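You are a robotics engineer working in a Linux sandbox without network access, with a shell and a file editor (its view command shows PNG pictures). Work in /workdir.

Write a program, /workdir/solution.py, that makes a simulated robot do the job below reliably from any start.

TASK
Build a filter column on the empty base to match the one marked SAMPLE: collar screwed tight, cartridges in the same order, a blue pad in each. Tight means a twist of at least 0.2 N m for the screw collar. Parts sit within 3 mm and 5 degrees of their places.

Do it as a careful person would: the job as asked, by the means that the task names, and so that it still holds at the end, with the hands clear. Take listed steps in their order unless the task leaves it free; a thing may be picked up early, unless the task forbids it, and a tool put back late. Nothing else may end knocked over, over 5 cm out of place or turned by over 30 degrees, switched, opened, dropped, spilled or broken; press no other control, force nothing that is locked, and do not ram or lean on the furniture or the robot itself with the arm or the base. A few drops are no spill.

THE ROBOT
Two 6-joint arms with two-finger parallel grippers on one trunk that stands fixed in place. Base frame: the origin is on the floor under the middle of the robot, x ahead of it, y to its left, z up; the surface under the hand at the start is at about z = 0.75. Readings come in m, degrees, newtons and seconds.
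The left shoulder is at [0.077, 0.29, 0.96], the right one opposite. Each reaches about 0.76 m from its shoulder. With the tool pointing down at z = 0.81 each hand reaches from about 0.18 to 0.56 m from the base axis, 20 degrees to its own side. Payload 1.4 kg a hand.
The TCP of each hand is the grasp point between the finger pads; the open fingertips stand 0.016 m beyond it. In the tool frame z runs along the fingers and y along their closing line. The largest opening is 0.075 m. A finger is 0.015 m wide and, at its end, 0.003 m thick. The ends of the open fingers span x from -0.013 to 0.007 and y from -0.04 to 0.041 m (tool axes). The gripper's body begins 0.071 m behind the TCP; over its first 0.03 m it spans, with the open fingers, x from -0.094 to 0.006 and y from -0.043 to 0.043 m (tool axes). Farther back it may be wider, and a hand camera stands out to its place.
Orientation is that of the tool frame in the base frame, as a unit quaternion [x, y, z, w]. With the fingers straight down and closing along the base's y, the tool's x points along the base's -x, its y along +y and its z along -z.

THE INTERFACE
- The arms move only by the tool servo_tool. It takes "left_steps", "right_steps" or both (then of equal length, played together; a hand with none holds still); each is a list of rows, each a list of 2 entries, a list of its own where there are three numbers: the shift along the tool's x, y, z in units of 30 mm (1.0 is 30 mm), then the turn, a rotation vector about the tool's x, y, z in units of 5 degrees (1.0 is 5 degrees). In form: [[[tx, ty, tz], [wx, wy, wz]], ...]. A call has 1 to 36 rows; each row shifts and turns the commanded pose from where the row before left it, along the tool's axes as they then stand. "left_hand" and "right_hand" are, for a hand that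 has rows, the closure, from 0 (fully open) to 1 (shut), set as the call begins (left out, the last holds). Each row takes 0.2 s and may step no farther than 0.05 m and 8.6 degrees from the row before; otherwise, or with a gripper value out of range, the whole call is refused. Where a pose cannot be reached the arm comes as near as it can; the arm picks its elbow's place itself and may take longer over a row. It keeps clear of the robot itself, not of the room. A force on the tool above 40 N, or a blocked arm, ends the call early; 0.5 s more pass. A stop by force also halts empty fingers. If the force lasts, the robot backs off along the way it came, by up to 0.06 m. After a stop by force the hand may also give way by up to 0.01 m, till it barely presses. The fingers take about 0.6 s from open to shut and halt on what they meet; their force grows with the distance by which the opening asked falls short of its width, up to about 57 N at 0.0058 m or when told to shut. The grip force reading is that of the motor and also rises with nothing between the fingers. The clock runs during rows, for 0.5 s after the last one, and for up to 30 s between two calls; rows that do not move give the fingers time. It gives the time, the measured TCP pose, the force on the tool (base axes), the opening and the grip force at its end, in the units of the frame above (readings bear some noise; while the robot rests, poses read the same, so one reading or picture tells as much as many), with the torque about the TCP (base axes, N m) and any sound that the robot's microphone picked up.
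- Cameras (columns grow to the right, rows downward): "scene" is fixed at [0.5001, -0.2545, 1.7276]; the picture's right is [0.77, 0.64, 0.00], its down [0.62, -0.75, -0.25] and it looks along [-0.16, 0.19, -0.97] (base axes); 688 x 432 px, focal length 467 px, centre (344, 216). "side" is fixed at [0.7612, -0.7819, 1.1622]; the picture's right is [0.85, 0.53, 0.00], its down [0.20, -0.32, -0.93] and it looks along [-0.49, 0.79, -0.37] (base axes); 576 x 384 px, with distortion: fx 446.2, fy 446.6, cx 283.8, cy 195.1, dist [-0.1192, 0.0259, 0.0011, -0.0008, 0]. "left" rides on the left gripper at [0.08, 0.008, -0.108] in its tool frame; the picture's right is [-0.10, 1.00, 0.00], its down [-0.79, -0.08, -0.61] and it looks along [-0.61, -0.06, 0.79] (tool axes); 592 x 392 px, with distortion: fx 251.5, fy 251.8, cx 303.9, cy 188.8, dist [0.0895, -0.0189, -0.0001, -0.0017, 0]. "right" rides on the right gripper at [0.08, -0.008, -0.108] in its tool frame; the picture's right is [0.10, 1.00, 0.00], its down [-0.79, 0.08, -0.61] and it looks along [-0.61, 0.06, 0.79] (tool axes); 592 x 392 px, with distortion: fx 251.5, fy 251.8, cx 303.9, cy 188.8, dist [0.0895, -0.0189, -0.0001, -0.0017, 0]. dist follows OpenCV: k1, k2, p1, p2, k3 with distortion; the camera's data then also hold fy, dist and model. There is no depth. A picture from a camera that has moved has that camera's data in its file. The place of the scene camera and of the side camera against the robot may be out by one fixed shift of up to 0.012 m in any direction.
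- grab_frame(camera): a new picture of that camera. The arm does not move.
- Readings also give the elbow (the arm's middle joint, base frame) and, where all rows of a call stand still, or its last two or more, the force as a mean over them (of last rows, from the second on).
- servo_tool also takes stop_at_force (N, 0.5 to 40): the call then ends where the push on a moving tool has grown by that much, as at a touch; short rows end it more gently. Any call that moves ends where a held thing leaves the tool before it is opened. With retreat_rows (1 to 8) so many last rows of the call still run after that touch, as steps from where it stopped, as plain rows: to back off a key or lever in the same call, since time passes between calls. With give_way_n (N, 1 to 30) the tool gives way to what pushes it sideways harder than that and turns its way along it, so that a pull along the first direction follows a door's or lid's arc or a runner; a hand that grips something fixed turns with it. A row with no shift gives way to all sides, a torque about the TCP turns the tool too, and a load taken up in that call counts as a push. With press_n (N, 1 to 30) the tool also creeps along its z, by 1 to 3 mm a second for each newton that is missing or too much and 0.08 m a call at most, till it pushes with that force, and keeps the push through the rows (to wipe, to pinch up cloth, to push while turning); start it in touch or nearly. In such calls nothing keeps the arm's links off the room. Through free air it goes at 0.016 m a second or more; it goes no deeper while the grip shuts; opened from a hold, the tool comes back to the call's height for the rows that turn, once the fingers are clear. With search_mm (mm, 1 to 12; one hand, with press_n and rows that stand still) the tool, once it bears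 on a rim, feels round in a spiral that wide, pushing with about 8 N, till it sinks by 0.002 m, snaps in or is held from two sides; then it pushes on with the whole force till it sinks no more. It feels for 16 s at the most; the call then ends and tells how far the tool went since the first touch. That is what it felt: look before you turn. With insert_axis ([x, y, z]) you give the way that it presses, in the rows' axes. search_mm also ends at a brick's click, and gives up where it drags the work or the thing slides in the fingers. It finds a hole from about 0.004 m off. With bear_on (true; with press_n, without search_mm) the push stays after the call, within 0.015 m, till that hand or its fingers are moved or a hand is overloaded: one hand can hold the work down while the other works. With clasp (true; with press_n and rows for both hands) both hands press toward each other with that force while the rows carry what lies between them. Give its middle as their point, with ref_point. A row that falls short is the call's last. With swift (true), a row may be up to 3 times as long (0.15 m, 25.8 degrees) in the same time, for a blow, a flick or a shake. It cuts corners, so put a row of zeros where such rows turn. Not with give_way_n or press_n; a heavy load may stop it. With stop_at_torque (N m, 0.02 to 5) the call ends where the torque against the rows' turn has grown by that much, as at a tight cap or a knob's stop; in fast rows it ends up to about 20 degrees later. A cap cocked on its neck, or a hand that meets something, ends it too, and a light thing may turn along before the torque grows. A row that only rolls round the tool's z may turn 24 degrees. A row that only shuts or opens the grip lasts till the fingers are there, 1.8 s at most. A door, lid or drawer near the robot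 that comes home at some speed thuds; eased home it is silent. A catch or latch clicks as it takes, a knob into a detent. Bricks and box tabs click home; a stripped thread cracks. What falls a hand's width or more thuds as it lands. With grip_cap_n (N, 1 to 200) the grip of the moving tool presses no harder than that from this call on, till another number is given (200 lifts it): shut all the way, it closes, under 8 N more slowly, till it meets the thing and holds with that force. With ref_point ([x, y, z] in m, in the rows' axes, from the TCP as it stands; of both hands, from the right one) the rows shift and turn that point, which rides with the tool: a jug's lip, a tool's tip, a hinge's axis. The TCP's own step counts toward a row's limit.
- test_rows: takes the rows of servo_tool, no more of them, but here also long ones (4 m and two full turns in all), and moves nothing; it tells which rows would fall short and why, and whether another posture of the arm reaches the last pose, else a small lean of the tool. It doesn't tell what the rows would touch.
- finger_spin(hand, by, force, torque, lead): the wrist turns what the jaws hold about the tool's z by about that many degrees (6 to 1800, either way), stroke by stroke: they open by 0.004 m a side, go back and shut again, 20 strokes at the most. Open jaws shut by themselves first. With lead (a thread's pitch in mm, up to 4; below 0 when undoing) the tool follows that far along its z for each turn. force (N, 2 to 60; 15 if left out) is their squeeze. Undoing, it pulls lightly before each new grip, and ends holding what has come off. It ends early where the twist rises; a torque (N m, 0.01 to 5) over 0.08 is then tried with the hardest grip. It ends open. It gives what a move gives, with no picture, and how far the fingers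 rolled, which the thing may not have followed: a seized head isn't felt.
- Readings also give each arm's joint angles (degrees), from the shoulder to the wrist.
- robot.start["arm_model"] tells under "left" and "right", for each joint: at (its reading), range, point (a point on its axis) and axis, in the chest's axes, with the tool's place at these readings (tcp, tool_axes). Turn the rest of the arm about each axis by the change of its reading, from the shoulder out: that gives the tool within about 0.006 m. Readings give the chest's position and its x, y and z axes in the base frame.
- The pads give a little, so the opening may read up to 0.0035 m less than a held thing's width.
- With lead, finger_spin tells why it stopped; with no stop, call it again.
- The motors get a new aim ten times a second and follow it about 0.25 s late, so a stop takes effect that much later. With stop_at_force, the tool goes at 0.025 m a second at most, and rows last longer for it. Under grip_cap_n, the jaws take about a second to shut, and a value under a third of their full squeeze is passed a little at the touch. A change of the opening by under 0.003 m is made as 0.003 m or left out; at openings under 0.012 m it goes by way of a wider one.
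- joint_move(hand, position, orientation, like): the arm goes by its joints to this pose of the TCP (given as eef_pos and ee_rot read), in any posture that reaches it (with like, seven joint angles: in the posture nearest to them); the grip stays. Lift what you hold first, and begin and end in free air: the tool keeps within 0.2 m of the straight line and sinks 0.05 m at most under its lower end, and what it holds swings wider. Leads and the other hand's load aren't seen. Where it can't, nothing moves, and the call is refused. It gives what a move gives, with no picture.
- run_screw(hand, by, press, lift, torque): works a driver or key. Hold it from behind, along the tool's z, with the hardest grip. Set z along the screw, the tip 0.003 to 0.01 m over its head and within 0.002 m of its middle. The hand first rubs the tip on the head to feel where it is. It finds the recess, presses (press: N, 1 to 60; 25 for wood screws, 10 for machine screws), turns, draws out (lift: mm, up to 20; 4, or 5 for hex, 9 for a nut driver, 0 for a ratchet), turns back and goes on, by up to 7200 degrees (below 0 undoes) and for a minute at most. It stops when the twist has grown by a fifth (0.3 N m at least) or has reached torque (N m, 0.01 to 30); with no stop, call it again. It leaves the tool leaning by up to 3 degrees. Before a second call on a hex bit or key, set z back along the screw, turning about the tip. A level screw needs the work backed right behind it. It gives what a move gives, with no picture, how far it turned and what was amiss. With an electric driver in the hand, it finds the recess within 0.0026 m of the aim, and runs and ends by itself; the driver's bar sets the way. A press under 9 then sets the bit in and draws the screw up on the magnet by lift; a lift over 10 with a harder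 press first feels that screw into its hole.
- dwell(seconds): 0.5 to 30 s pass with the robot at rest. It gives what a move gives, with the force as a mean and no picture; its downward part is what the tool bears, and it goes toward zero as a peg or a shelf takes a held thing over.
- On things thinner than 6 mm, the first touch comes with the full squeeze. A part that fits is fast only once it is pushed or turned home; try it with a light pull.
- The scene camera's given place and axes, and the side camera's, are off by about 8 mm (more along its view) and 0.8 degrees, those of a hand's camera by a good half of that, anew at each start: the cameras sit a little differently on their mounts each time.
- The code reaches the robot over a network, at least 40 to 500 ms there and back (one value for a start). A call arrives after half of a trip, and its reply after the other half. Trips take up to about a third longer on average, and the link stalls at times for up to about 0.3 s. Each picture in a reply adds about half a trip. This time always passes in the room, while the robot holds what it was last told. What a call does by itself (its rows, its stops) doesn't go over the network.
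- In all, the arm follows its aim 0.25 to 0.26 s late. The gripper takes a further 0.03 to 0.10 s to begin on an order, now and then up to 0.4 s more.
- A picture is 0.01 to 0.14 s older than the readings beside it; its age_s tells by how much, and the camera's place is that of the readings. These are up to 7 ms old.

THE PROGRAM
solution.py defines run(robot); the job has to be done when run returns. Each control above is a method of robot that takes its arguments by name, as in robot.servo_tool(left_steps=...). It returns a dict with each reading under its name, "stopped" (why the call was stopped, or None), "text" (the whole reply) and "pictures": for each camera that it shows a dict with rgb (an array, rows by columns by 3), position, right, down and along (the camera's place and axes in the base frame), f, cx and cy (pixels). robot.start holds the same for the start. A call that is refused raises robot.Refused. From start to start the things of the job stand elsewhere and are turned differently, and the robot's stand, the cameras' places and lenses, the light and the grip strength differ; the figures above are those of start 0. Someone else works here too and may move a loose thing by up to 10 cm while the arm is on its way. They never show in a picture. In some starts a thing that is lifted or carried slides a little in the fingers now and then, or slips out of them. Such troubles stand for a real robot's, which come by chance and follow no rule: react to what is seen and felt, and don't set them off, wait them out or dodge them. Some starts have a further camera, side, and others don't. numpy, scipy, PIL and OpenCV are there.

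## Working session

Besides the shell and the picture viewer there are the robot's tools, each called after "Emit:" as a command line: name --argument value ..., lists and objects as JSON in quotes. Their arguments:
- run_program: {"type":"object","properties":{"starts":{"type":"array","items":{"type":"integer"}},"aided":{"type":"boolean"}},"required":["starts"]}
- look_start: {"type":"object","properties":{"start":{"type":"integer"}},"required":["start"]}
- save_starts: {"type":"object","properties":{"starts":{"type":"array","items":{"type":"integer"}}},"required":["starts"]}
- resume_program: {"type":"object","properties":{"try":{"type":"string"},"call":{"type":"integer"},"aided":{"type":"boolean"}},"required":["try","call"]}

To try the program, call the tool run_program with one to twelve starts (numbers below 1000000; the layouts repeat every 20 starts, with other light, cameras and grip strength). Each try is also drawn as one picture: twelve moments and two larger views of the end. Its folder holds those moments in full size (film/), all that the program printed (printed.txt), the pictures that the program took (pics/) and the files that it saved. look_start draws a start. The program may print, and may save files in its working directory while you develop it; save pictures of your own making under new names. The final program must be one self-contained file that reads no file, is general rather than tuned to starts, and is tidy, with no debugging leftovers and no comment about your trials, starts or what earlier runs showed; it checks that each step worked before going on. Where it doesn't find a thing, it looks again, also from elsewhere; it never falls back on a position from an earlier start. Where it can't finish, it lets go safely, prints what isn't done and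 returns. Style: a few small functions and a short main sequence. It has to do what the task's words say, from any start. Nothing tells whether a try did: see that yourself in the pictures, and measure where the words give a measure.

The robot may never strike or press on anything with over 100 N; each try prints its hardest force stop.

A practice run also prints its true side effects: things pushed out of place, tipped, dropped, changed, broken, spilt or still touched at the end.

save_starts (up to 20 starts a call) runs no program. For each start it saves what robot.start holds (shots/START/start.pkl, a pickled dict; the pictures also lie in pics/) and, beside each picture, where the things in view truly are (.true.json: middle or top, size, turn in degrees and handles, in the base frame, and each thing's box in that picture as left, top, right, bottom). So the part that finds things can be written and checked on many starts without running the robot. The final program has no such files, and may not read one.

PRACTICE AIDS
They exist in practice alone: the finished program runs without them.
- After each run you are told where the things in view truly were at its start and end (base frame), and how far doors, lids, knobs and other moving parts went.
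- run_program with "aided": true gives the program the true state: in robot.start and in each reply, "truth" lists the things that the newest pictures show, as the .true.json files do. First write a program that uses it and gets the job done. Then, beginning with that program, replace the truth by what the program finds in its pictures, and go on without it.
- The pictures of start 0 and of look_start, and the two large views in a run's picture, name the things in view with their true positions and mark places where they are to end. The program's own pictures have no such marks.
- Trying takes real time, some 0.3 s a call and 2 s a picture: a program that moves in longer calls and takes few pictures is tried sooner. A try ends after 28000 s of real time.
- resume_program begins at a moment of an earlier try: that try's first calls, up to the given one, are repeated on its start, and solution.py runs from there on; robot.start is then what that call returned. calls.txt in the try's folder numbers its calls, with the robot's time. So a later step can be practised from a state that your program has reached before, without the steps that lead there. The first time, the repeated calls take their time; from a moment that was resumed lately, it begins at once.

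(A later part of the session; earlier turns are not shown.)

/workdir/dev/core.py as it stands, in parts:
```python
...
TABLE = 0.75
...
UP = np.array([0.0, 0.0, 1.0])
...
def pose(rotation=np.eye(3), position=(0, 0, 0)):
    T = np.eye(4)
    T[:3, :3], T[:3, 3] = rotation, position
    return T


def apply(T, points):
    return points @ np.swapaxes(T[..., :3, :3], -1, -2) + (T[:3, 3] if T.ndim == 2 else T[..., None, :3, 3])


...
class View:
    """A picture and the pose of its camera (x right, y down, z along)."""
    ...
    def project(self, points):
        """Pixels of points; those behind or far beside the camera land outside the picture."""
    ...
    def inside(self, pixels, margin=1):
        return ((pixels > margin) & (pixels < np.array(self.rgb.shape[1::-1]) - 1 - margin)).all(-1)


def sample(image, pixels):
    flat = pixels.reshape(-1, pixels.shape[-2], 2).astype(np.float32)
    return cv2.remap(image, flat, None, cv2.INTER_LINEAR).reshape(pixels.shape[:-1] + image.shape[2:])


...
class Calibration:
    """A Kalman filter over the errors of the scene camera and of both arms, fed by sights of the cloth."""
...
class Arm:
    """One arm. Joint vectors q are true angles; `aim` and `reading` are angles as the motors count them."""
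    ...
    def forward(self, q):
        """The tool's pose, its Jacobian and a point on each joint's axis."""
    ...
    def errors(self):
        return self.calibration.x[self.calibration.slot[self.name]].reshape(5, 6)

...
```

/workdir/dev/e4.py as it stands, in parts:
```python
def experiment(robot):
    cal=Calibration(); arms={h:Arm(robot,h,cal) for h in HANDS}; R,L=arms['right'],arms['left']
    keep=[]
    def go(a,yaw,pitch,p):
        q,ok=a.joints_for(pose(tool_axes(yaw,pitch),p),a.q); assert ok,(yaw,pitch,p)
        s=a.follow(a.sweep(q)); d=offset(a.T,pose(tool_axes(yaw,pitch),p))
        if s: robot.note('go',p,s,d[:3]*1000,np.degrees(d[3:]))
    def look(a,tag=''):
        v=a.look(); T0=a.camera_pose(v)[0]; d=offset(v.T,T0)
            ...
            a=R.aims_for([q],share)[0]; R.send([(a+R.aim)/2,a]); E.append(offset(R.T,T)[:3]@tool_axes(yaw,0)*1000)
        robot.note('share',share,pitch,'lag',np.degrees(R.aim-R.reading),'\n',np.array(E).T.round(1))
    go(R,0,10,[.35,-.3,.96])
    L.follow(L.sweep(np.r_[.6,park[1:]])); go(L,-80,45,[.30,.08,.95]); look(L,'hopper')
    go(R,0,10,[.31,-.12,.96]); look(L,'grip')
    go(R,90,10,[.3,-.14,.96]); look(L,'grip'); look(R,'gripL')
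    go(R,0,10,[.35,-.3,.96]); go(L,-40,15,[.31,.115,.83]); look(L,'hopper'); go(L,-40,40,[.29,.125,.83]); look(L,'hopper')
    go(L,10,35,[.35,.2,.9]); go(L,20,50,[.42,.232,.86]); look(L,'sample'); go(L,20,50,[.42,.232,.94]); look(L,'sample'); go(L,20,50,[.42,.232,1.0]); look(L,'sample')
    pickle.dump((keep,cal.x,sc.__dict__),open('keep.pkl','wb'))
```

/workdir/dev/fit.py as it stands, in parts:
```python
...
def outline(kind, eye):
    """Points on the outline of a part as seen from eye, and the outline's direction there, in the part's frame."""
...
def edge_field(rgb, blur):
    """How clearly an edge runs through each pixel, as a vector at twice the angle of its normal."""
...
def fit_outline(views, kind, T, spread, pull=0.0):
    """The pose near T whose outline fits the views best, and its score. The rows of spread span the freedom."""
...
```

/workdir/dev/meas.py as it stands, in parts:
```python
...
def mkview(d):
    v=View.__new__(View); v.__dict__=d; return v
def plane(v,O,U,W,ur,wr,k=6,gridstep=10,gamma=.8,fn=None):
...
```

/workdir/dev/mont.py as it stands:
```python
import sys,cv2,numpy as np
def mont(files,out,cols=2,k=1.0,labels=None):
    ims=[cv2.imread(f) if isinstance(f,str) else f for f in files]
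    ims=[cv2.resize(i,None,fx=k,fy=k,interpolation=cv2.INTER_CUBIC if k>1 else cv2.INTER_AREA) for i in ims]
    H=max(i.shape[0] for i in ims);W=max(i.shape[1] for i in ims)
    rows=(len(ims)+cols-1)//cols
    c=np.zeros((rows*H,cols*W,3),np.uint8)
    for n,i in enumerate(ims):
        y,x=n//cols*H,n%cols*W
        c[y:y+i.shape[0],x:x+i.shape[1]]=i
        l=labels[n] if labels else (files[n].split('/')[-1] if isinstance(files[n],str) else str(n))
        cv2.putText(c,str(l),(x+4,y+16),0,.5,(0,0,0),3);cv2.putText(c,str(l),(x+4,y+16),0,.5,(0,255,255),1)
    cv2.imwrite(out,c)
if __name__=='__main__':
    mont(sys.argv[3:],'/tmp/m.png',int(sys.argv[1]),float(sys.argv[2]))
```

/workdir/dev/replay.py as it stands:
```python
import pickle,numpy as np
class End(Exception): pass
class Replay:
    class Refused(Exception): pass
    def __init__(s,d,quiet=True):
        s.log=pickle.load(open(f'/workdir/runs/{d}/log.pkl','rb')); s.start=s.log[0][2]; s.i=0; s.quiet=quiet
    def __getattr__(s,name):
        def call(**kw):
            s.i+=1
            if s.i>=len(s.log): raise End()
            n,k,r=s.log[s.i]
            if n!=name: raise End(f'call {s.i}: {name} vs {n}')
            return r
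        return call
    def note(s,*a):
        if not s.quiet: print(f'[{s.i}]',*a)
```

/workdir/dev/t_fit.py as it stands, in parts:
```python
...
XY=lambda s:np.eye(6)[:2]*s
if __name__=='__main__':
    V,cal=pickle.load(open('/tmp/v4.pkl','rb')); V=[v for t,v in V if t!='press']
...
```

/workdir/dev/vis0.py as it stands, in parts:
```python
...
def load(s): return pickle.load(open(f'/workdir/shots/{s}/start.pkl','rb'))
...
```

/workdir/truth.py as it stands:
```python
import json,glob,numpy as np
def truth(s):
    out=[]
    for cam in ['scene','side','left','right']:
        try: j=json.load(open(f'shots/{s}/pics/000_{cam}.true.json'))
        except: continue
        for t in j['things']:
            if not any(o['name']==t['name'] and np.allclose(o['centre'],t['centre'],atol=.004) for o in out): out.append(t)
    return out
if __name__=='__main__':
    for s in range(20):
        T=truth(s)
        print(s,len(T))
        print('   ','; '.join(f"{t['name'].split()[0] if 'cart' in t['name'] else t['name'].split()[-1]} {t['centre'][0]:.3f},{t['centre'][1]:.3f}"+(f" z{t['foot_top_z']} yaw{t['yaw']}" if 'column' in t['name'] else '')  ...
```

View /workdir/start0/pics/000_side.png

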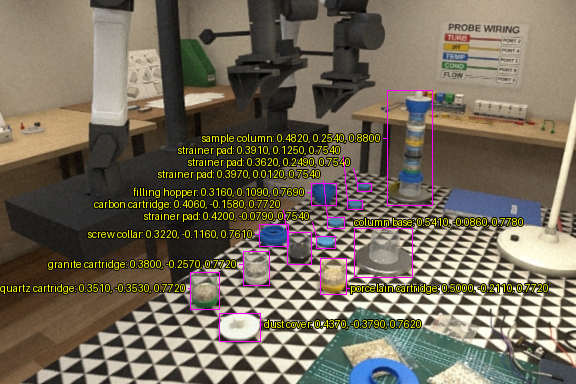

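View /workdir/start0/pics/000_scene.png

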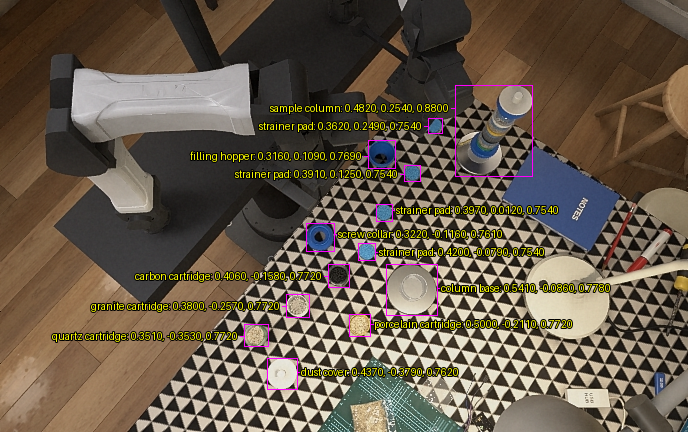

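```bash
cd /workdir; python3 truth.py; cat shots/0/pics/000_scene.true.json | head -c 2500
```

```text
0 13
    base 0.541,-0.086 z[0.75, 0.806] yaw68.0; quartz 0.351,-0.353; pad 0.420,-0.079; carbon 0.406,-0.158; pad 0.397,0.012; porcelain 0.500,-0.211; pad 0.362,0.249; granite 0.380,-0.257; pad 0.391,0.125; hopper 0.316,0.109; cover 0.437,-0.379; collar 0.322,-0.116; column 0.482,0.254 z[0.75, 1.01] yaw-116.0
1 14
    base 0.544,-0.007 z[0.75, 0.806] yaw-21.0; quartz 0.380,-0.208; pad 0.370,0.269; carbon 0.450,-0.134; pad 0.363,0.189; porcelain 0.467,-0.232; pad 0.602,0.127; granite 0.499,-0.325; pad 0.313,0.114; hopper 0.498,0.152; cover 0.358,-0.079; collar 0.342,0.033; column 0.468,0.304 z[0.75, 1.01] yaw-89.0; sachet 0.625,-0.290
2 14
    base 0.535,-0.132 z[0.75, 0.806] yaw178.0; quartz 0.377,-0.446; pad 0.369,-0.091; carbon 0.405,-0.323; pad 0.457,0.248; porcelain 0.434,-0.219; pad 0.344,0.108; granite 0.458,-0.412; pad 0.349,0.181; hopper 0.406,0.017; cover 0.346,-0.177; collar 0.325,-0.005; column 0.489,0.148 z[0.75, 1.01] yaw-91.0; sachet 0.625,-0.390
3 14
    base 0.559,-0.144 z[0.75, 0.806] yaw146.0; quartz 0.492,-0.408; pad 0.357,0.081; carbon 0.497,-0.273; pad 0.351,-0.046; porcelain 0.374,-0.289; pad 0.417,0.212; granite 0.576,-0.267; pad 0.358,0.231; hopper 0.539,-0.005; cover 0.391,-0.179; collar 0.442,0.020; column 0.514,0.162 z[0.75, 1.01] yaw-87.0; sachet 0.675,-0.390
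4 13
    base 0.531,-0.071 z[0.75, 0.806] yaw-105.0; quartz 0.508,-0.358; pad 0.432,0.309; carbon 0.345,-0.202; pad 0.448,0.200; porcelain 0.476,-0.238; pad 0.393,0.373; granite 0.520,0.038; pad 0.364,0.135; hopper 0.435,0.111; cover 0.412,-0.005; collar 0.403,-0.092; column 0.542,0.221 z[0.75, 1.01] yaw-88.0
5 14
    base 0.484,-0.029 z[0.75, 0.806] yaw66.0; quartz 0.417,-0.220; pad 0.449,0.127; carbon 0.396,-0.150; pad 0.366,0.130; porcelain 0.479,-0.326; pad 0.570,0.104; granite 0.507,-0.182; pad 0.435,0.266; hopper 0.360,-0.029; cover 0.587,-0.224; collar 0.366,0.047; column 0.545,0.205 z[0.75, 1.01] yaw-90.0; sachet 0.675,-0.340
6 13
    base 0.546,-0.052 z[0.75, 0.806] yaw-3.0; quartz 0.379,-0.297; pad 0.376,0.320; carbon 0.475,-0.259; pad 0.644,0.106; porcelain 0.435,-0.162; pad 0.376,0.082; granite 0.527,-0.153; pad 0.459,0.160; hopper 0.559,0.085; cover 0.368,-0.051; collar 0.455,0.061; column 0.485,0.282 z[0.75, 1.01] yaw-82.0
7 13
    base 0.527,-0.135 z[0.75, 0.806] yaw-167.0; quartz 0.423,-0.240; pad 0.400,0.001; carbon 0.365,-0.331; pad 0.645,0.042; porcelain 0.507,-0.243; pad 0.380,0.201; granite 0.406,-0.442; pad 0.384,0.118; hopper 0.537,0.001; cover 0.458,-0.337; collar 0.396,-0.137; column 0.545,0.105 z[0.75, 1.01] yaw-90.0
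8 14
    base 0.575,-0.149 z[0.75, 0.806] yaw90.0; quartz 0.408,-0.405; pad 0.362,0.052; carbon 0.495,-0.381; pad 0.520,-0.059; porcelain 0.563,-0.337; pad 0.429,0.030; granite 0.382,-0.280; pad 0.434,0.160; hopper 0.594,0.010; cover 0.428,-0.181; collar 0.424,-0.064; column 0.540,0.195 z[0.75, 1.01] yaw-87.0; sachet 0.675,-0.390
9 16
    base 0.485,-0.095 z[0.75, 0.806] yaw-86.0; quartz 0.474,-0.336; pad 0.344,0.097; carbon 0.380,-0.309; pad 0.345,0.269; porcelain 0.484,-0.450; pad 0.452,0.001; granite 0.371,-0.186; pad 0.330,0.215; hopper 0.525,0.054; cover 0.482,-0.223; collar 0.380,-0.001; column 0.487,0.175 z[0.75, 1.01] yaw-76.0; sachet 0.625,-0.390; bag 0.700,-0.267; lid 0.665,-0.468
10 13
    base 0.499,-0.016 z[0.75, 0.806] yaw-3.0; quartz 0.463,-0.200; pad 0.369,0.357; carbon 0.392,-0.175; pad 0.364,-0.015; porcelain 0.375,-0.291; pad 0.646,0.073; granite 0.470,-0.301; pad 0.446,0.102; hopper 0.517,0.101; cover 0.351,-0.096; collar 0.366,0.089; column 0.470,0.297 z[0.75, 1.01] yaw-90.0
11 13
    base 0.550,-0.161 z[0.75, 0.806] yaw-45.0; quartz 0.406,-0.350; pad 0.623,-0.001; carbon 0.398,-0.136; pad 0.394,0.155; porcelain 0.467,-0.043; pad 0.424,0.078; granite 0.532,-0.336; pad 0.510,0.251; hopper 0.521,0.049; cover 0.395,-0.271; collar 0.386,-0.021; column 0.545,0.155 z[0.75, 1.01] yaw-90.0
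12 13
    base 0.589,-0.092 z[0.75, 0.806] yaw-69.0; quartz 0.377,-0.324; pad 0.495,0.054; carbon 0.380,-0.221; pad 0.362,0.341; porcelain 0.524,-0.227; pad 0.568,0.129; granite 0.449,-0.160; pad 0.374,0.279; hopper 0.484,0.138; cover 0.455,-0.061; collar 0.381,0.052; column 0.488,0.272 z[0.75, 1.01] yaw-70.0
13 13
    base 0.540,-0.172 z[0.75, 0.806] yaw-91.0; quartz 0.555,-0.375; pad 0.382,-0.112; carbon 0.419,-0.385; pad 0.456,0.211; porcelain 0.428,-0.302; pad 0.391,0.134; granite 0.506,-0.454; pad 0.637,-0.145; hopper 0.533,-0.300; cover 0.423,-0.193; collar 0.475,-0.049; column 0.511,0.088 z[0.75, 1.01] yaw-93.0
14 13
    base 0.587,0.050 z[0.75, 0.806] yaw71.0; quartz 0.414,-0.195; pad 0.466,0.144; carbon 0.424,-0.086; pad 0.411,0.296; porcelain 0.522,-0.112; pad 0.387,0.085; granite 0.496,-0.292; pad 0.416,0.222; hopper 0.572,0.183; cover 0.527,-0.182; collar 0.448,0.012; column 0.543,0.302 z[0.75, 1.01] yaw-92.0
15 13
    base 0.639,-0.164 z[0.75, 0.806] yaw76.0; quartz 0.530,-0.238; pad 0.402,0.078; carbon 0.566,-0.309; pad 0.668,-0.026; porcelain 0.484,-0.460; pad 0.441,0.201; granite 0.555,-0.437; pad 0.588,-0.031; hopper 0.490,-0.129; cover 0.404,-0.304; collar 0.442,-0.033; column 0.513,0.099 z[0.75, 1.01] yaw-100.0
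16 13
    base 0.495,-0.159 z[0.75, 0.806] yaw-69.0; quartz 0.511,-0.463; pad 0.630,-0.079; carbon 0.543,-0.301; pad 0.394,0.069; porcelain 0.452,-0.039; pad 0.650,-0.237; granite 0.469,-0.334; pad 0.467,0.041; hopper 0.525,-0.035; cover 0.362,-0.149; collar 0.374,-0.034; column 0.521,0.151 z[0.75, 1.01] yaw-78.0
17 13
    base 0.577,-0.070 z[0.75, 0.806] yaw-87.0; quartz 0.485,-0.326; pad 0.487,0.155; carbon 0.481,-0.097; pad 0.420,0.096; porcelain 0.518,-0.253; pad 0.413,-0.052; granite 0.487,-0.170; pad 0.470,0.240; hopper 0.624,0.070; cover 0.593,-0.174; collar 0.529,0.041; column 0.595,0.205 z[0.75, 1.01] yaw-90.0
18 13
    base 0.514,-0.101 z[0.75, 0.806] yaw-98.0; quartz 0.431,-0.405; pad 0.605,0.052; carbon 0.410,0.039; pad 0.430,0.130; porcelain 0.495,-0.280; pad 0.645,-0.137; granite 0.515,-0.417; pad 0.506,0.251; hopper 0.594,-0.242; cover 0.375,-0.138; collar 0.381,-0.237; column 0.537,0.153 z[0.75, 1.01] yaw-91.0
19 15
    base 0.513,-0.119 z[0.75, 0.806] yaw-92.0; quartz 0.417,-0.385; pad 0.343,0.090; carbon 0.503,-0.409; pad 0.438,0.073; porcelain 0.467,-0.274; pad 0.579,0.063; granite 0.355,-0.216; pad 0.380,0.192; hopper 0.447,-0.012; cover 0.349,-0.121; collar 0.342,-0.018; column 0.489,0.174 z[0.75, 1.01] yaw-84.0; sachet 0.625,-0.390; bag 0.700,-0.267
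{"time_s": 0.0, "things": [{"name": "column base", "centre": [0.541, -0.086, 0.778], "size": [0.104, 0.104, 0.056], "yaw": 68.0, "tilt": 0, "foot_top_z": [0.75, 0.806], "box": [386, 264, 437, 315]}, {"name": "quartz cartridge", "centre": [0.351, -0.353, 0.772], "size": [0.042, 0.042, 0.044], "yaw": 175.0, "tilt": 0, "foot_top_z": [0.75, 0.794], "box": [244, 324, 268, 346]}, {"name": "strainer pad", "centre": [0.42, -0.079, 0.754], "size": [0.035, 0.035, 0.008], "yaw": -40.0, "tilt": 0, "foot_top_z": [0.75, 0.758], "box": [358, 243, 375, 260]}, {"name": "carbon cartridge", "centre": [0.406, -0.158, 0.772], "size": [0.042, 0.042, 0.044], "yaw": -71.0, "tilt": 0, "foot_top_z": [0.75, 0.794], "box": [328, 264, 349, 287]}, {"name": "strainer pad", "centre": [0.397, 0.012, 0.754], "size": [0.035, 0.035, 0.008], "yaw": -170.0, "tilt": 0, "foot_top_z": [0.75, 0.758], "box": [376, 204, 392, 221]}, {"name": "porcelain cartridge", "centre": [0.5, -0.211, 0.772], "size": [0.042, 0.042, 0.044], "yaw": 151.0, "tilt": 0, "foot_top_z": [0.75, 0.794], "box": [349, 314, 370, 336]}, {"name": "strainer pad", "centre": [0.362, 0.249, 0.754], "size": [0.035, 0.035, 0.008], "yaw": -1.0, "tilt": 0, "foot_top_z": [0.75, 0.758], "box": [428, 118, 442, 133]}, {"name": "granite cartridge", "centre": [0.38, -0.257, 0.772], "size": [0.042, 0.042, 0.044], "yaw": 110.0, "tilt": 0, "foot_top_z": [0.75, 0.794], "box": [286, 294, 309, 317]}, {"name": "strainer pad", "centre": [0.391, 0.125, 0.754], "size": [0.035, 0.035, 0.008], "yaw": 50.0, "tilt": 0, "foot_top_z": [0.75, 0.758], "box": [404, 165, 420, 181]}, {"name": "filling hopper", "centre": [0.316, 0.109, 0.769], "size": [0.058, 0.058, 0.038], "yaw": -104.0, "tilt": 0, "foot_top_z": [0.75, 0.788], "box": [368, 140, 395, 168]}, {"name": "dust cover",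 "centre": [0.437, -0.379, 0.762], "size": [0.058, 0.058, 0.024], "yaw": 11.0, "tilt": 0, "foot_top_z": [0.75, 0.774], "box": [267, 358, 297, 389]}, {"name": "screw collar", "centre": [0.322, -0.116, 0.761], "size": [0.058, 0.058, 0.022], "yaw": -96.0, "tilt": 0, "foot_top_z": [0.75, 0.772], "box": [306, 223, 334, 251]}, {"name": "sample column", "centre": [0.482, 0.254, 0.88], "size": [0.104, 0.104, 0.26], "yaw": -116.0, "tilt": 0, "foot_top_z": [0.75, 1.01], "box": [455, 85, 532, 176]}]}
```

```bash
cd /workdir/dev; cat > t_ring.py <<'EOF'
from t_fit import *
V,cal=pickle.load(open('/tmp/v4.pkl','rb')); V=[v for t,v in V if t!='press']
keep=pickle.load(open('../runs/005_start0/keep.pkl','rb'))[0]; V5=[mkview(k[2]) for k in keep]
for v in V+V5: v.edges={}
ims=[];lab=[]
for kind,xy,vs in (('collar',(.322,-.116),[V[12]]),('base',(.541,-.086),V[14:16]),('cartridge',(.5,-.211),V[16:18]),('cover',(.437,-.379),[V[18]]),('hopper',(.316,.109),V5[16:18])):
    for v in vs:
        T,s=fit_outline([v],kind,pose(position=[*xy,TABLE]),XY(.01))
        pts=apply(T,outline(kind,apply(np.linalg.inv(T),v.T[:3,3]))[0]); uv=v.project(pts); c=((uv.min(0)+uv.max(0))/2).astype(int)
        S0=max(int(np.ptp(uv,axis=0).max()*.62),20); k=400/(2*S0)
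        M=np.array([[-k,0,k*(c[0]+S0)],[0,-k,k*(c[1]+S0)]],float); im=cv2.warpAffine(v.rgb[:,:,::-1],M,(400,)*2,flags=cv2.INTER_CUBIC)
        im=(255*(im/255.)**.7).astype(np.uint8)
        ims.append(im); lab.append(kind+' el%.0f'%np.degrees(np.arctan2(v.T[2,3]-.77,np.linalg.norm(v.T[:2,3]-T[:2,3]))))
mont(ims,'/tmp/m.png',4,1,lab)
EOF
python3 t_ring.py
```

```text
(no output)
```

View /tmp/m.png

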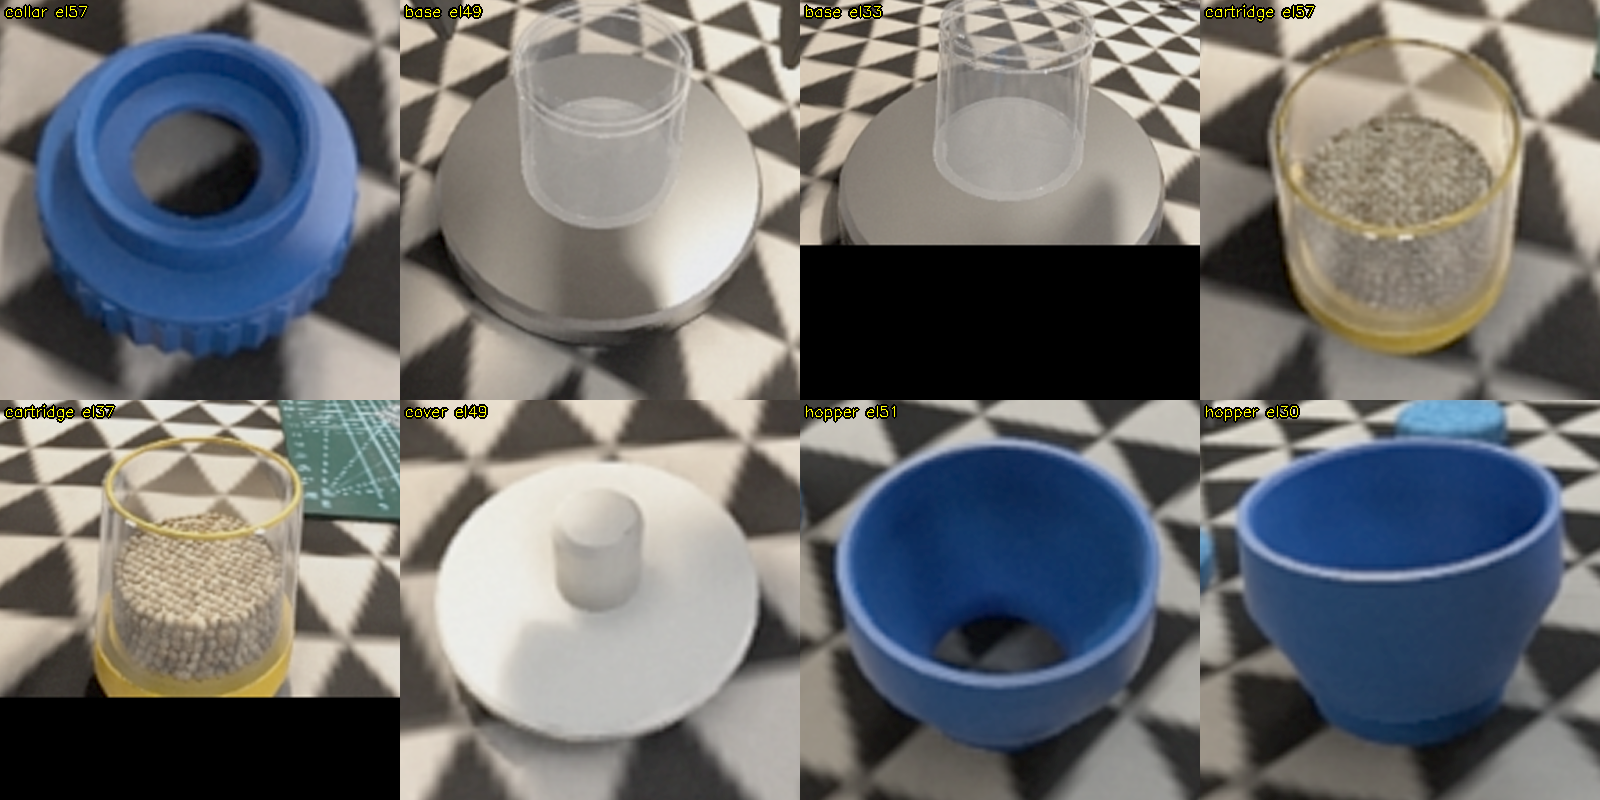

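```bash
cd /workdir/dev; cat > ringmap.py <<'EOF'
from t_fit import *
def ringmap(views,T,rr,zz,blur=.7):
    out=np.zeros((2,len(zz),len(rr))); cnt=np.zeros_like(out)
    a=np.linspace(0,2*np.pi,90,endpoint=False); o=np.c_[np.cos(a),np.sin(a),0*a]
    for v in views:
        if blur not in v.edges: v.edges[blur]=edge_field(v.rgb,blur)
        eye=apply(np.linalg.inv(T),v.T[:3,3])
        P=(rr[None,:,None,None]*o+zz[:,None,None,None]*UP)/1000
        uv=v.project(apply(T,P.reshape(-1,3))).reshape(len(zz),len(rr),90,2)
        w=np.roll(uv,-1,2)-np.roll(uv,1,2); d=2*np.arctan2(w[...,1],w[...,0]); f=sample(v.edges[blur],uv)
        s=-(f[...,0]*np.cos(d)+f[...,1]*np.sin(d)); ins=v.inside(uv)
        near=(o@eye>0)
        for k,m in enumerate((near,~near)):
            out[k]+=(s*ins*m).sum(-1); cnt[k]+=(ins*m).sum(-1)
    return out/np.maximum(cnt,20)
def show(M,rr,zz,k=3,top=2.0):
    ims=[]
    for m in M:
        im=cv2.applyColorMap(np.clip(m[::-1]/top*255,0,255).astype(np.uint8),cv2.COLORMAP_INFERNO); im=cv2.resize(im,None,fx=k,fy=k,interpolation=cv2.INTER_CUBIC)
        st=rr[1]-rr[0]
        for r in range(int(np.ceil(rr[0]/5))*5,int(rr[-1])+1,5):
            x=int(((r-rr[0])/st+.5)*k); cv2.putText(im,str(r),(x-8,im.shape[0]-3),0,.35,(255,255,255))
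            for z in range(int(np.ceil(zz[0]/5))*5,int(zz[-1])+1,5):
                y=int(((zz[-1]-z)/st+.5)*k); cv2.circle(im,(x,y),1,(0,255,0),-1); cv2.putText(im,str(z),(0,y+4),0,.35,(255,255,255))
        ims.append(im)
    return np.hstack(ims)
if __name__=='__main__':
    V,cal=pickle.load(open('/tmp/v4.pkl','rb')); V=[v for t,v in V if t!='press' and v.located]
    keep=pickle.load(open('../runs/005_start0/keep.pkl','rb'))[0]; V5=[mkview(k[2]) for k in keep]; V5=[v for v in V5 if v.located]
    for v in V+V5: v.edges={}
    ims=[];lab=[]
    for kind,xy,VV,rr,zz in (('collar',(.322,-.116),V,(8,33),(-3,27)),('base',(.541,-.086),V,(18,56),(-3,60)),('cartridge',(.5,-.211),V,(12,26),(-3,48)),('cover',(.437,-.379),V,(4,33),(-3,28)),('hopper',(.316,.109),V5,(8,33),(-3,42))):
        c=np.r_[xy,.77]
        vs=[v for v in VV if v.inside(v.project(c[None]),30)[0] and np.linalg.norm(v.T[:3,3]-c)<.3]
        vs=[v for v in vs if fit_outline([v],kind,pose(position=[*xy,TABLE]),XY(.01))[1]>.6]
        T,s=fit_outline(vs,kind,pose(position=[*xy,TABLE]),XY(.01)); print(kind,len(vs),s,[int(np.degrees(np.arctan2(v.T[2,3]-.77,np.linalg.norm(v.T[:2,3]-T[:2,3])))) for v in vs])
        rr=np.arange(*rr,.25); zz=np.arange(*zz,.25); ims.append(show(ringmap(vs,T,rr,zz),rr,zz,k=2)); lab.append(kind)
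    mont(ims,'/tmp/m.png',3,1,lab)
EOF
python3 ringmap.py
```

```text
collar 2 1.9946647665049295 [52, 56]
base 4 0.8660324719663912 [48, 33, 35, 22]Traceback (most recent call last):
  File "/workdir/dev/ringmap.py", line 37, in <module>
    rr=np.arange(*rr,.25); zz=np.arange(*zz,.25); ims.append(show(ringmap(vs,T,rr,zz),rr,zz,k=2)); lab.append(kind)
                                                                  ~~~~~~~^^^^^^^^^^^^
  File "/workdir/dev/ringmap.py", line 10, in ringmap
    w=np.roll(uv,-1,2)-np.roll(uv,1,2); d=2*np.arctan2(w[...,1],w[...,0]); f=sample(v.edges[blur],uv)
                                                                             ~~~~~~^^^^^^^^^^^^^^^^^^
  File "/workdir/dev/core.py", line 99, in sample
    return cv2.remap(image, flat, None, cv2.INTER_LINEAR).reshape(pixels.shape[:-1] + image.shape[2:])
           ~~~~~~~~~^^^^^^^^^^^^^^^^^^^^^^^^^^^^^^^^^^^^^
cv2.error: OpenCV(4.12.0) /io/opencv/modules/imgproc/src/imgwarp.cpp:1713: error: (-215:Assertion failed) dst.cols < SHRT_MAX && dst.rows < SHRT_MAX && src.cols < SHRT_MAX && src.rows < SHRT_MAX in function 'remap'
```

View /tmp/m.png

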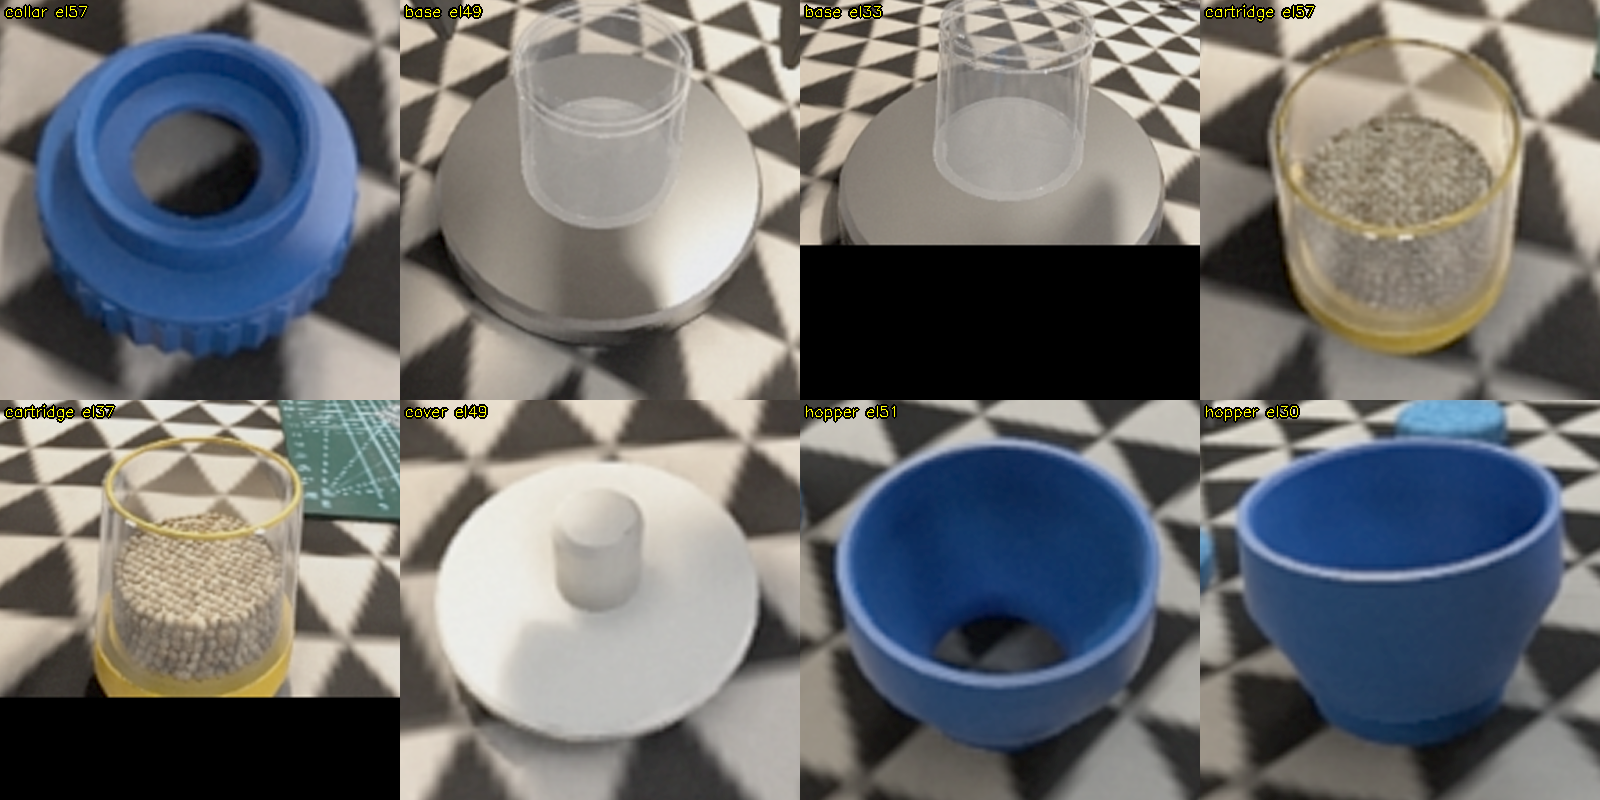

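```bash
cd /workdir/dev; cat > t_grip.py <<'EOF'
from meas import *
keep=pickle.load(open('../runs/005_start0/keep.pkl','rb'))[0]
ims=[];lab=[]
for k in keep:
    if k[0]=='grip':
        v=mkview(k[2]); T=k[7]['right']; eye=apply(np.linalg.inv(T),v.T[:3,3]); print(eye, v.located)
        if abs(eye[1])>abs(eye[0]): ims.append(plane(v,T[:3,3],T[:3,0],-T[:3,2],(-130,130),(-30,230),k=3,gamma=.45))
        else: ims.append(plane(v,T[:3,3]+.08*T[:3,0],T[:3,1],-T[:3,2],(-130,130),(-30,230),k=3,gamma=.45))
        lab.append(str(eye))
mont(ims,'/tmp/m.png',2,1,lab)
import pickle
s=pickle.load(open('../shots/0/start.pkl','rb')); m=s['arm_model']['right']; print(m['range'],m['at'])
EOF
python3 t_grip.py
```

```text
[ 0.015  0.334 -0.012] True
[-0.347  0.009  0.051] True
[[-148.0, 173.0], [-88.0, 118.0], [0.0, 0.0], [2.0, 175.0], [-88.0, 88.0], [2.0, 178.0], [-118.0, 118.0]] [40.99, 10.74, 0.0, 83.85, 85.19, 89.47, 40.45]
```

View /tmp/m.png

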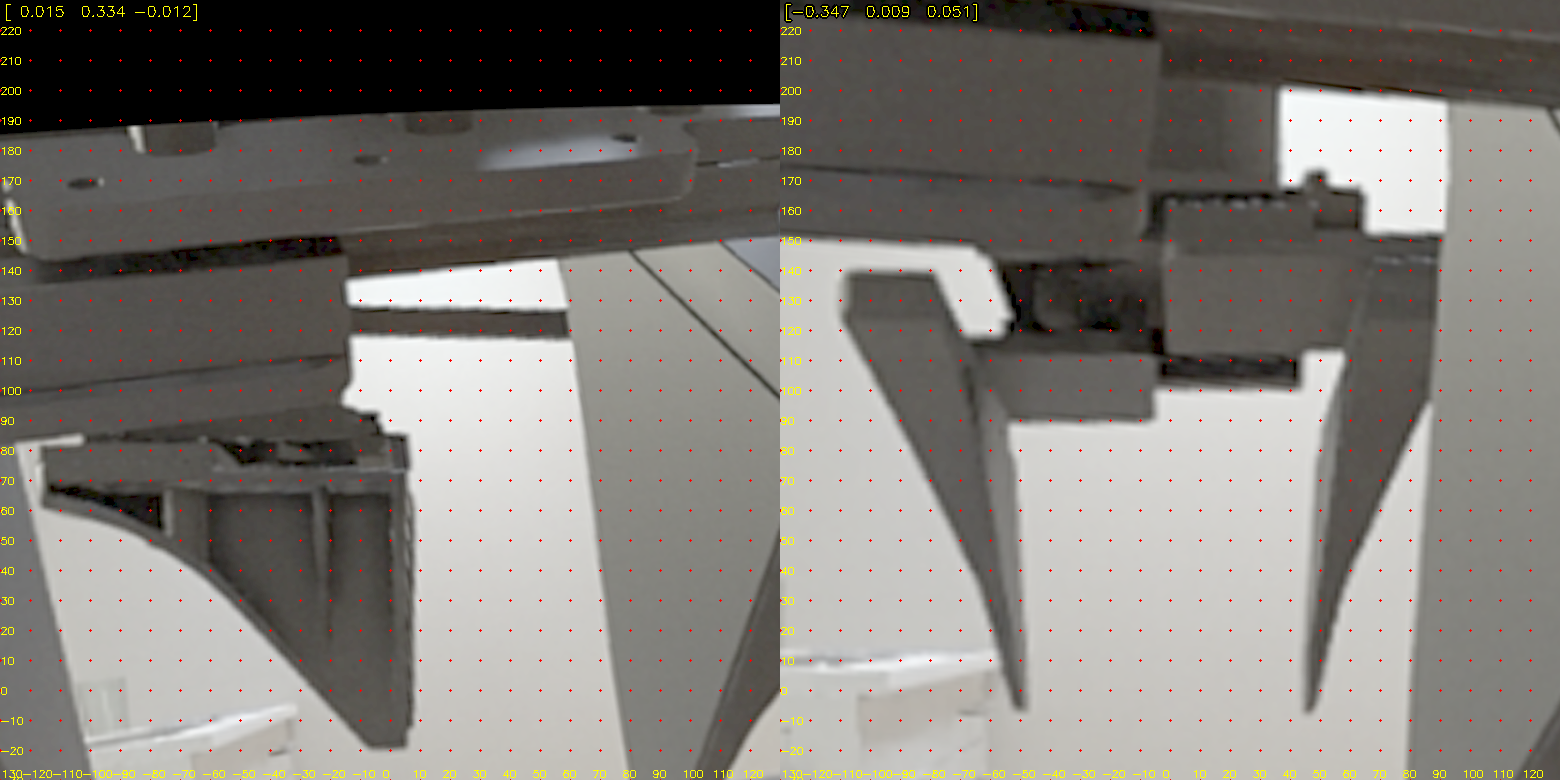

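```bash
cd /workdir/dev; cat > t_mount.py <<'EOF'
from meas import *
from replay import *
ims=[];lab=[]
for run,src in (('004_start0','e3.py'),('005_start0','e4.py')):
    import core
    made=[]
    oi=Arm.__init__
    def ni(s,*a): oi(s,*a); made.append(s); s.views=[]
    ol=Arm.look
    def nl(s): v=ol(s); s.views.append((v,s.gap)); 
    Arm.__init__=ni
    def nl(s):
        v=ol(s); s.views.append((v,s.gap))
        if len(s.views)==(14 if s.name=='right' and run[2]=='4' else 6): s.snap=(s.lens,np.sqrt(np.diag(s.calibration.spread))[s.calibration.slot[s.name]][24:],s.errors[4].copy())
        return v
    Arm.look=nl
    g=dict(globals()); exec(open(src).read().replace("pickle.dump","(lambda *a:0)").replace("open('keep.pkl','wb')","0"),g)
    try: g['experiment'](Replay(run))
    except End as e: print('end',e)
    Arm.__init__=oi; Arm.look=ol
    for a in made:
        if not hasattr(a,'snap'): continue
        lens,sd,e=a.snap
        print(run,a.name,len(a.views),'mount',e[:3]*1000,np.degrees(e[3:]),'sd',sd[:3]*1000,np.degrees(sd[3:]))
        v=mkview(dict(a.views[0][0].__dict__)); v.T=lens; v.rgb=np.max([w.rgb for w,g in a.views[:12] if g>.07],0)
        for s in (-1,1):
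            ims.append(plane(v,np.array([0,s*.0375,0]),np.array([-s*1.,0,0])*0+np.array([1.,0,0]),np.array([0,0,-1.]),(-20,20),(-30,10),k=8,gridstep=5)); lab.append(f'{run[:3]} {a.name} {s}')
mont(ims,'/tmp/m.png',4,1,lab)
EOF
python3 t_mount.py
```

```text
Traceback (most recent call last):
  File "/workdir/dev/t_mount.py", line 18, in <module>
    try: g['experiment'](Replay(run))
         ~~~~~~~~~~~~~~~^^^^^^^^^^^^^
  File "<string>", line 2, in experiment
NameError: name 'os' is not defined. Did you mean: 'oi'? Or did you forget to import 'os'?
```

View /tmp/m.png

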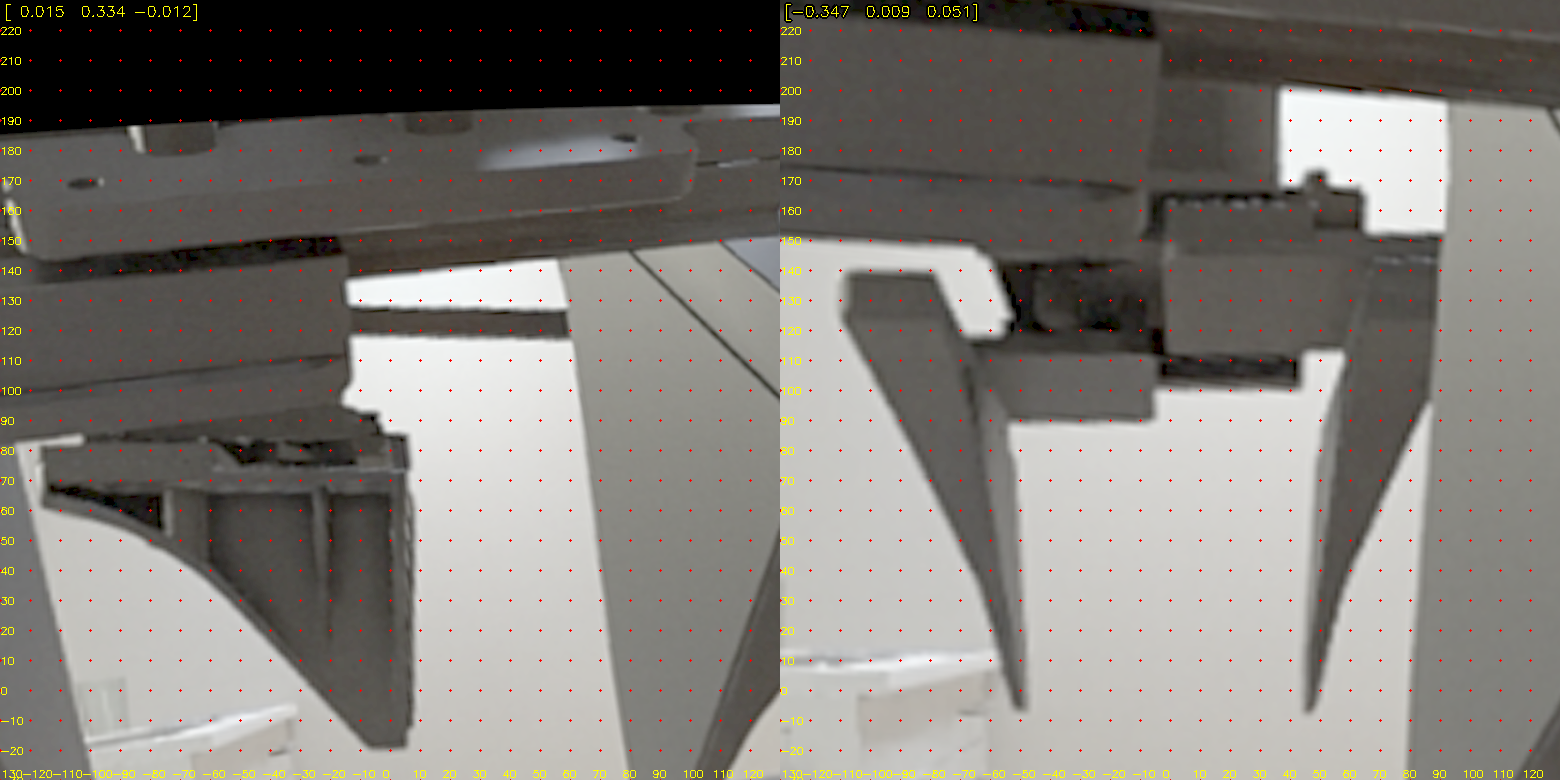

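```bash
cd /workdir/dev; sed -i '1a import os,sys,time' t_mount.py; rm /tmp/m.png; python3 t_mount.py
```

```text
cwd /workdir/dev True
end 
004_start0 right 30 mount [-4.36   0.73  -0.563] [-0.283  0.358 -0.099] sd [0.377 1.063 0.69 ] [0.058 0.075 0.472]
004_start0 left 6 mount [-1.123  6.357  3.845] [ 0.244  0.252 -0.298] sd [0.804 1.185 1.185] [0.1   0.151 0.473]
005_start0 right 7 mount [-4.369  0.654 -1.74 ] [-0.235  0.365 -0.098] sd [0.841 1.116 1.363] [0.099 0.133 0.473]
005_start0 left 14 mount [-1.094  6.448  3.635] [ 0.265  0.286 -0.299] sd [0.82  1.187 1.184] [0.103 0.151 0.472]
```

View /tmp/m.png

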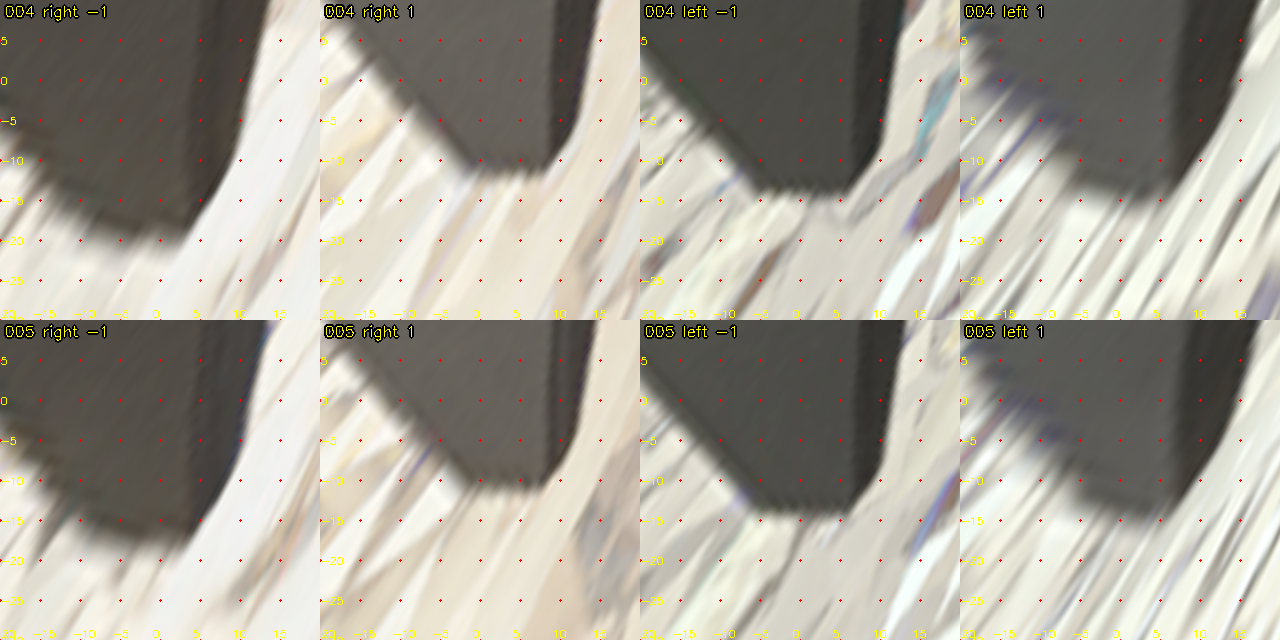

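```bash
cd /workdir/dev; python3 - <<'EOF'
from core import *
import pickle
np.set_printoptions(precision=4, suppress=True, linewidth=200)
class R: start=pickle.load(open('../shots/0/start.pkl','rb'))
a=Arm(R,'right',Calibration()); T,J,p=a.forward(a.reading); print(apply(np.linalg.inv(T),p)); print(a.axes@T[:3,:3]); print(R.start.keys())
EOF
grep -n "" ../runs/004_start0/calls.txt | tail -3; ls ../runs/004_start0
```

```text
[[ 0.1972 -0.2093  0.0992]
 [ 0.1822 -0.196   0.0584]
 [ 0.1458 -0.1614 -0.2008]
 [-0.0435  0.0006 -0.2403]
 [-0.074   0.0256 -0.1664]
 [-0.044  -0.0001 -0.131 ]]
[[ 0.004   0.01   -0.9999]
 [ 0.6497  0.7601  0.0102]
 [ 0.6497  0.7601  0.0102]
 [ 0.6497  0.7601  0.0102]
 [ 0.7602 -0.6497  0.0005]
 [-0.0009 -0.0004  1.    ]]
dict_keys(['stopped', 'text', 't', 'left_eef_pos', 'left_ee_rot', 'left_contact_force', 'left_torque', 'left_finger_gap', 'left_finger_force', 'left_joint angles', 'left_elbow', 'right_eef_pos', 'right_ee_rot', 'right_contact_force', 'right_torque', 'right_finger_gap', 'right_finger_force', 'right_joint angles', 'right_elbow', 'chest position', 'chest axes', 'pictures', 'arm_model'])
96:96 144.4 s grab_frame
97:97 145.7 s servo_tool
98:98 145.8 s grab_frame
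calls.txt
film
film.png
log.pkl
notes.txt
pics
printed.txt
solution.py
```

```bash
cd /workdir/dev; python3 - <<'EOF'
from meas import *
ims=[]
for s in range(20):
    st=pickle.load(open(f'../shots/{s}/start.pkl','rb'))
    if 'side' not in st['pictures']: continue
    v=View(st['pictures']['side'])
    T=pose(Rotation.from_quat(st['right_ee_rot']).as_matrix(),st['right_eef_pos'])
    if v.inside(v.project(apply(T,np.array([[.08,0,-.108]]))),15)[0]:
        ims.append(plane(v,T[:3,3],T[:3,0],-T[:3,2],(-30,130),(-30,170),k=2,gamma=.6))
mont(ims[:4],'/tmp/m.png',4,1)
EOF
```

```text
(no output)
```

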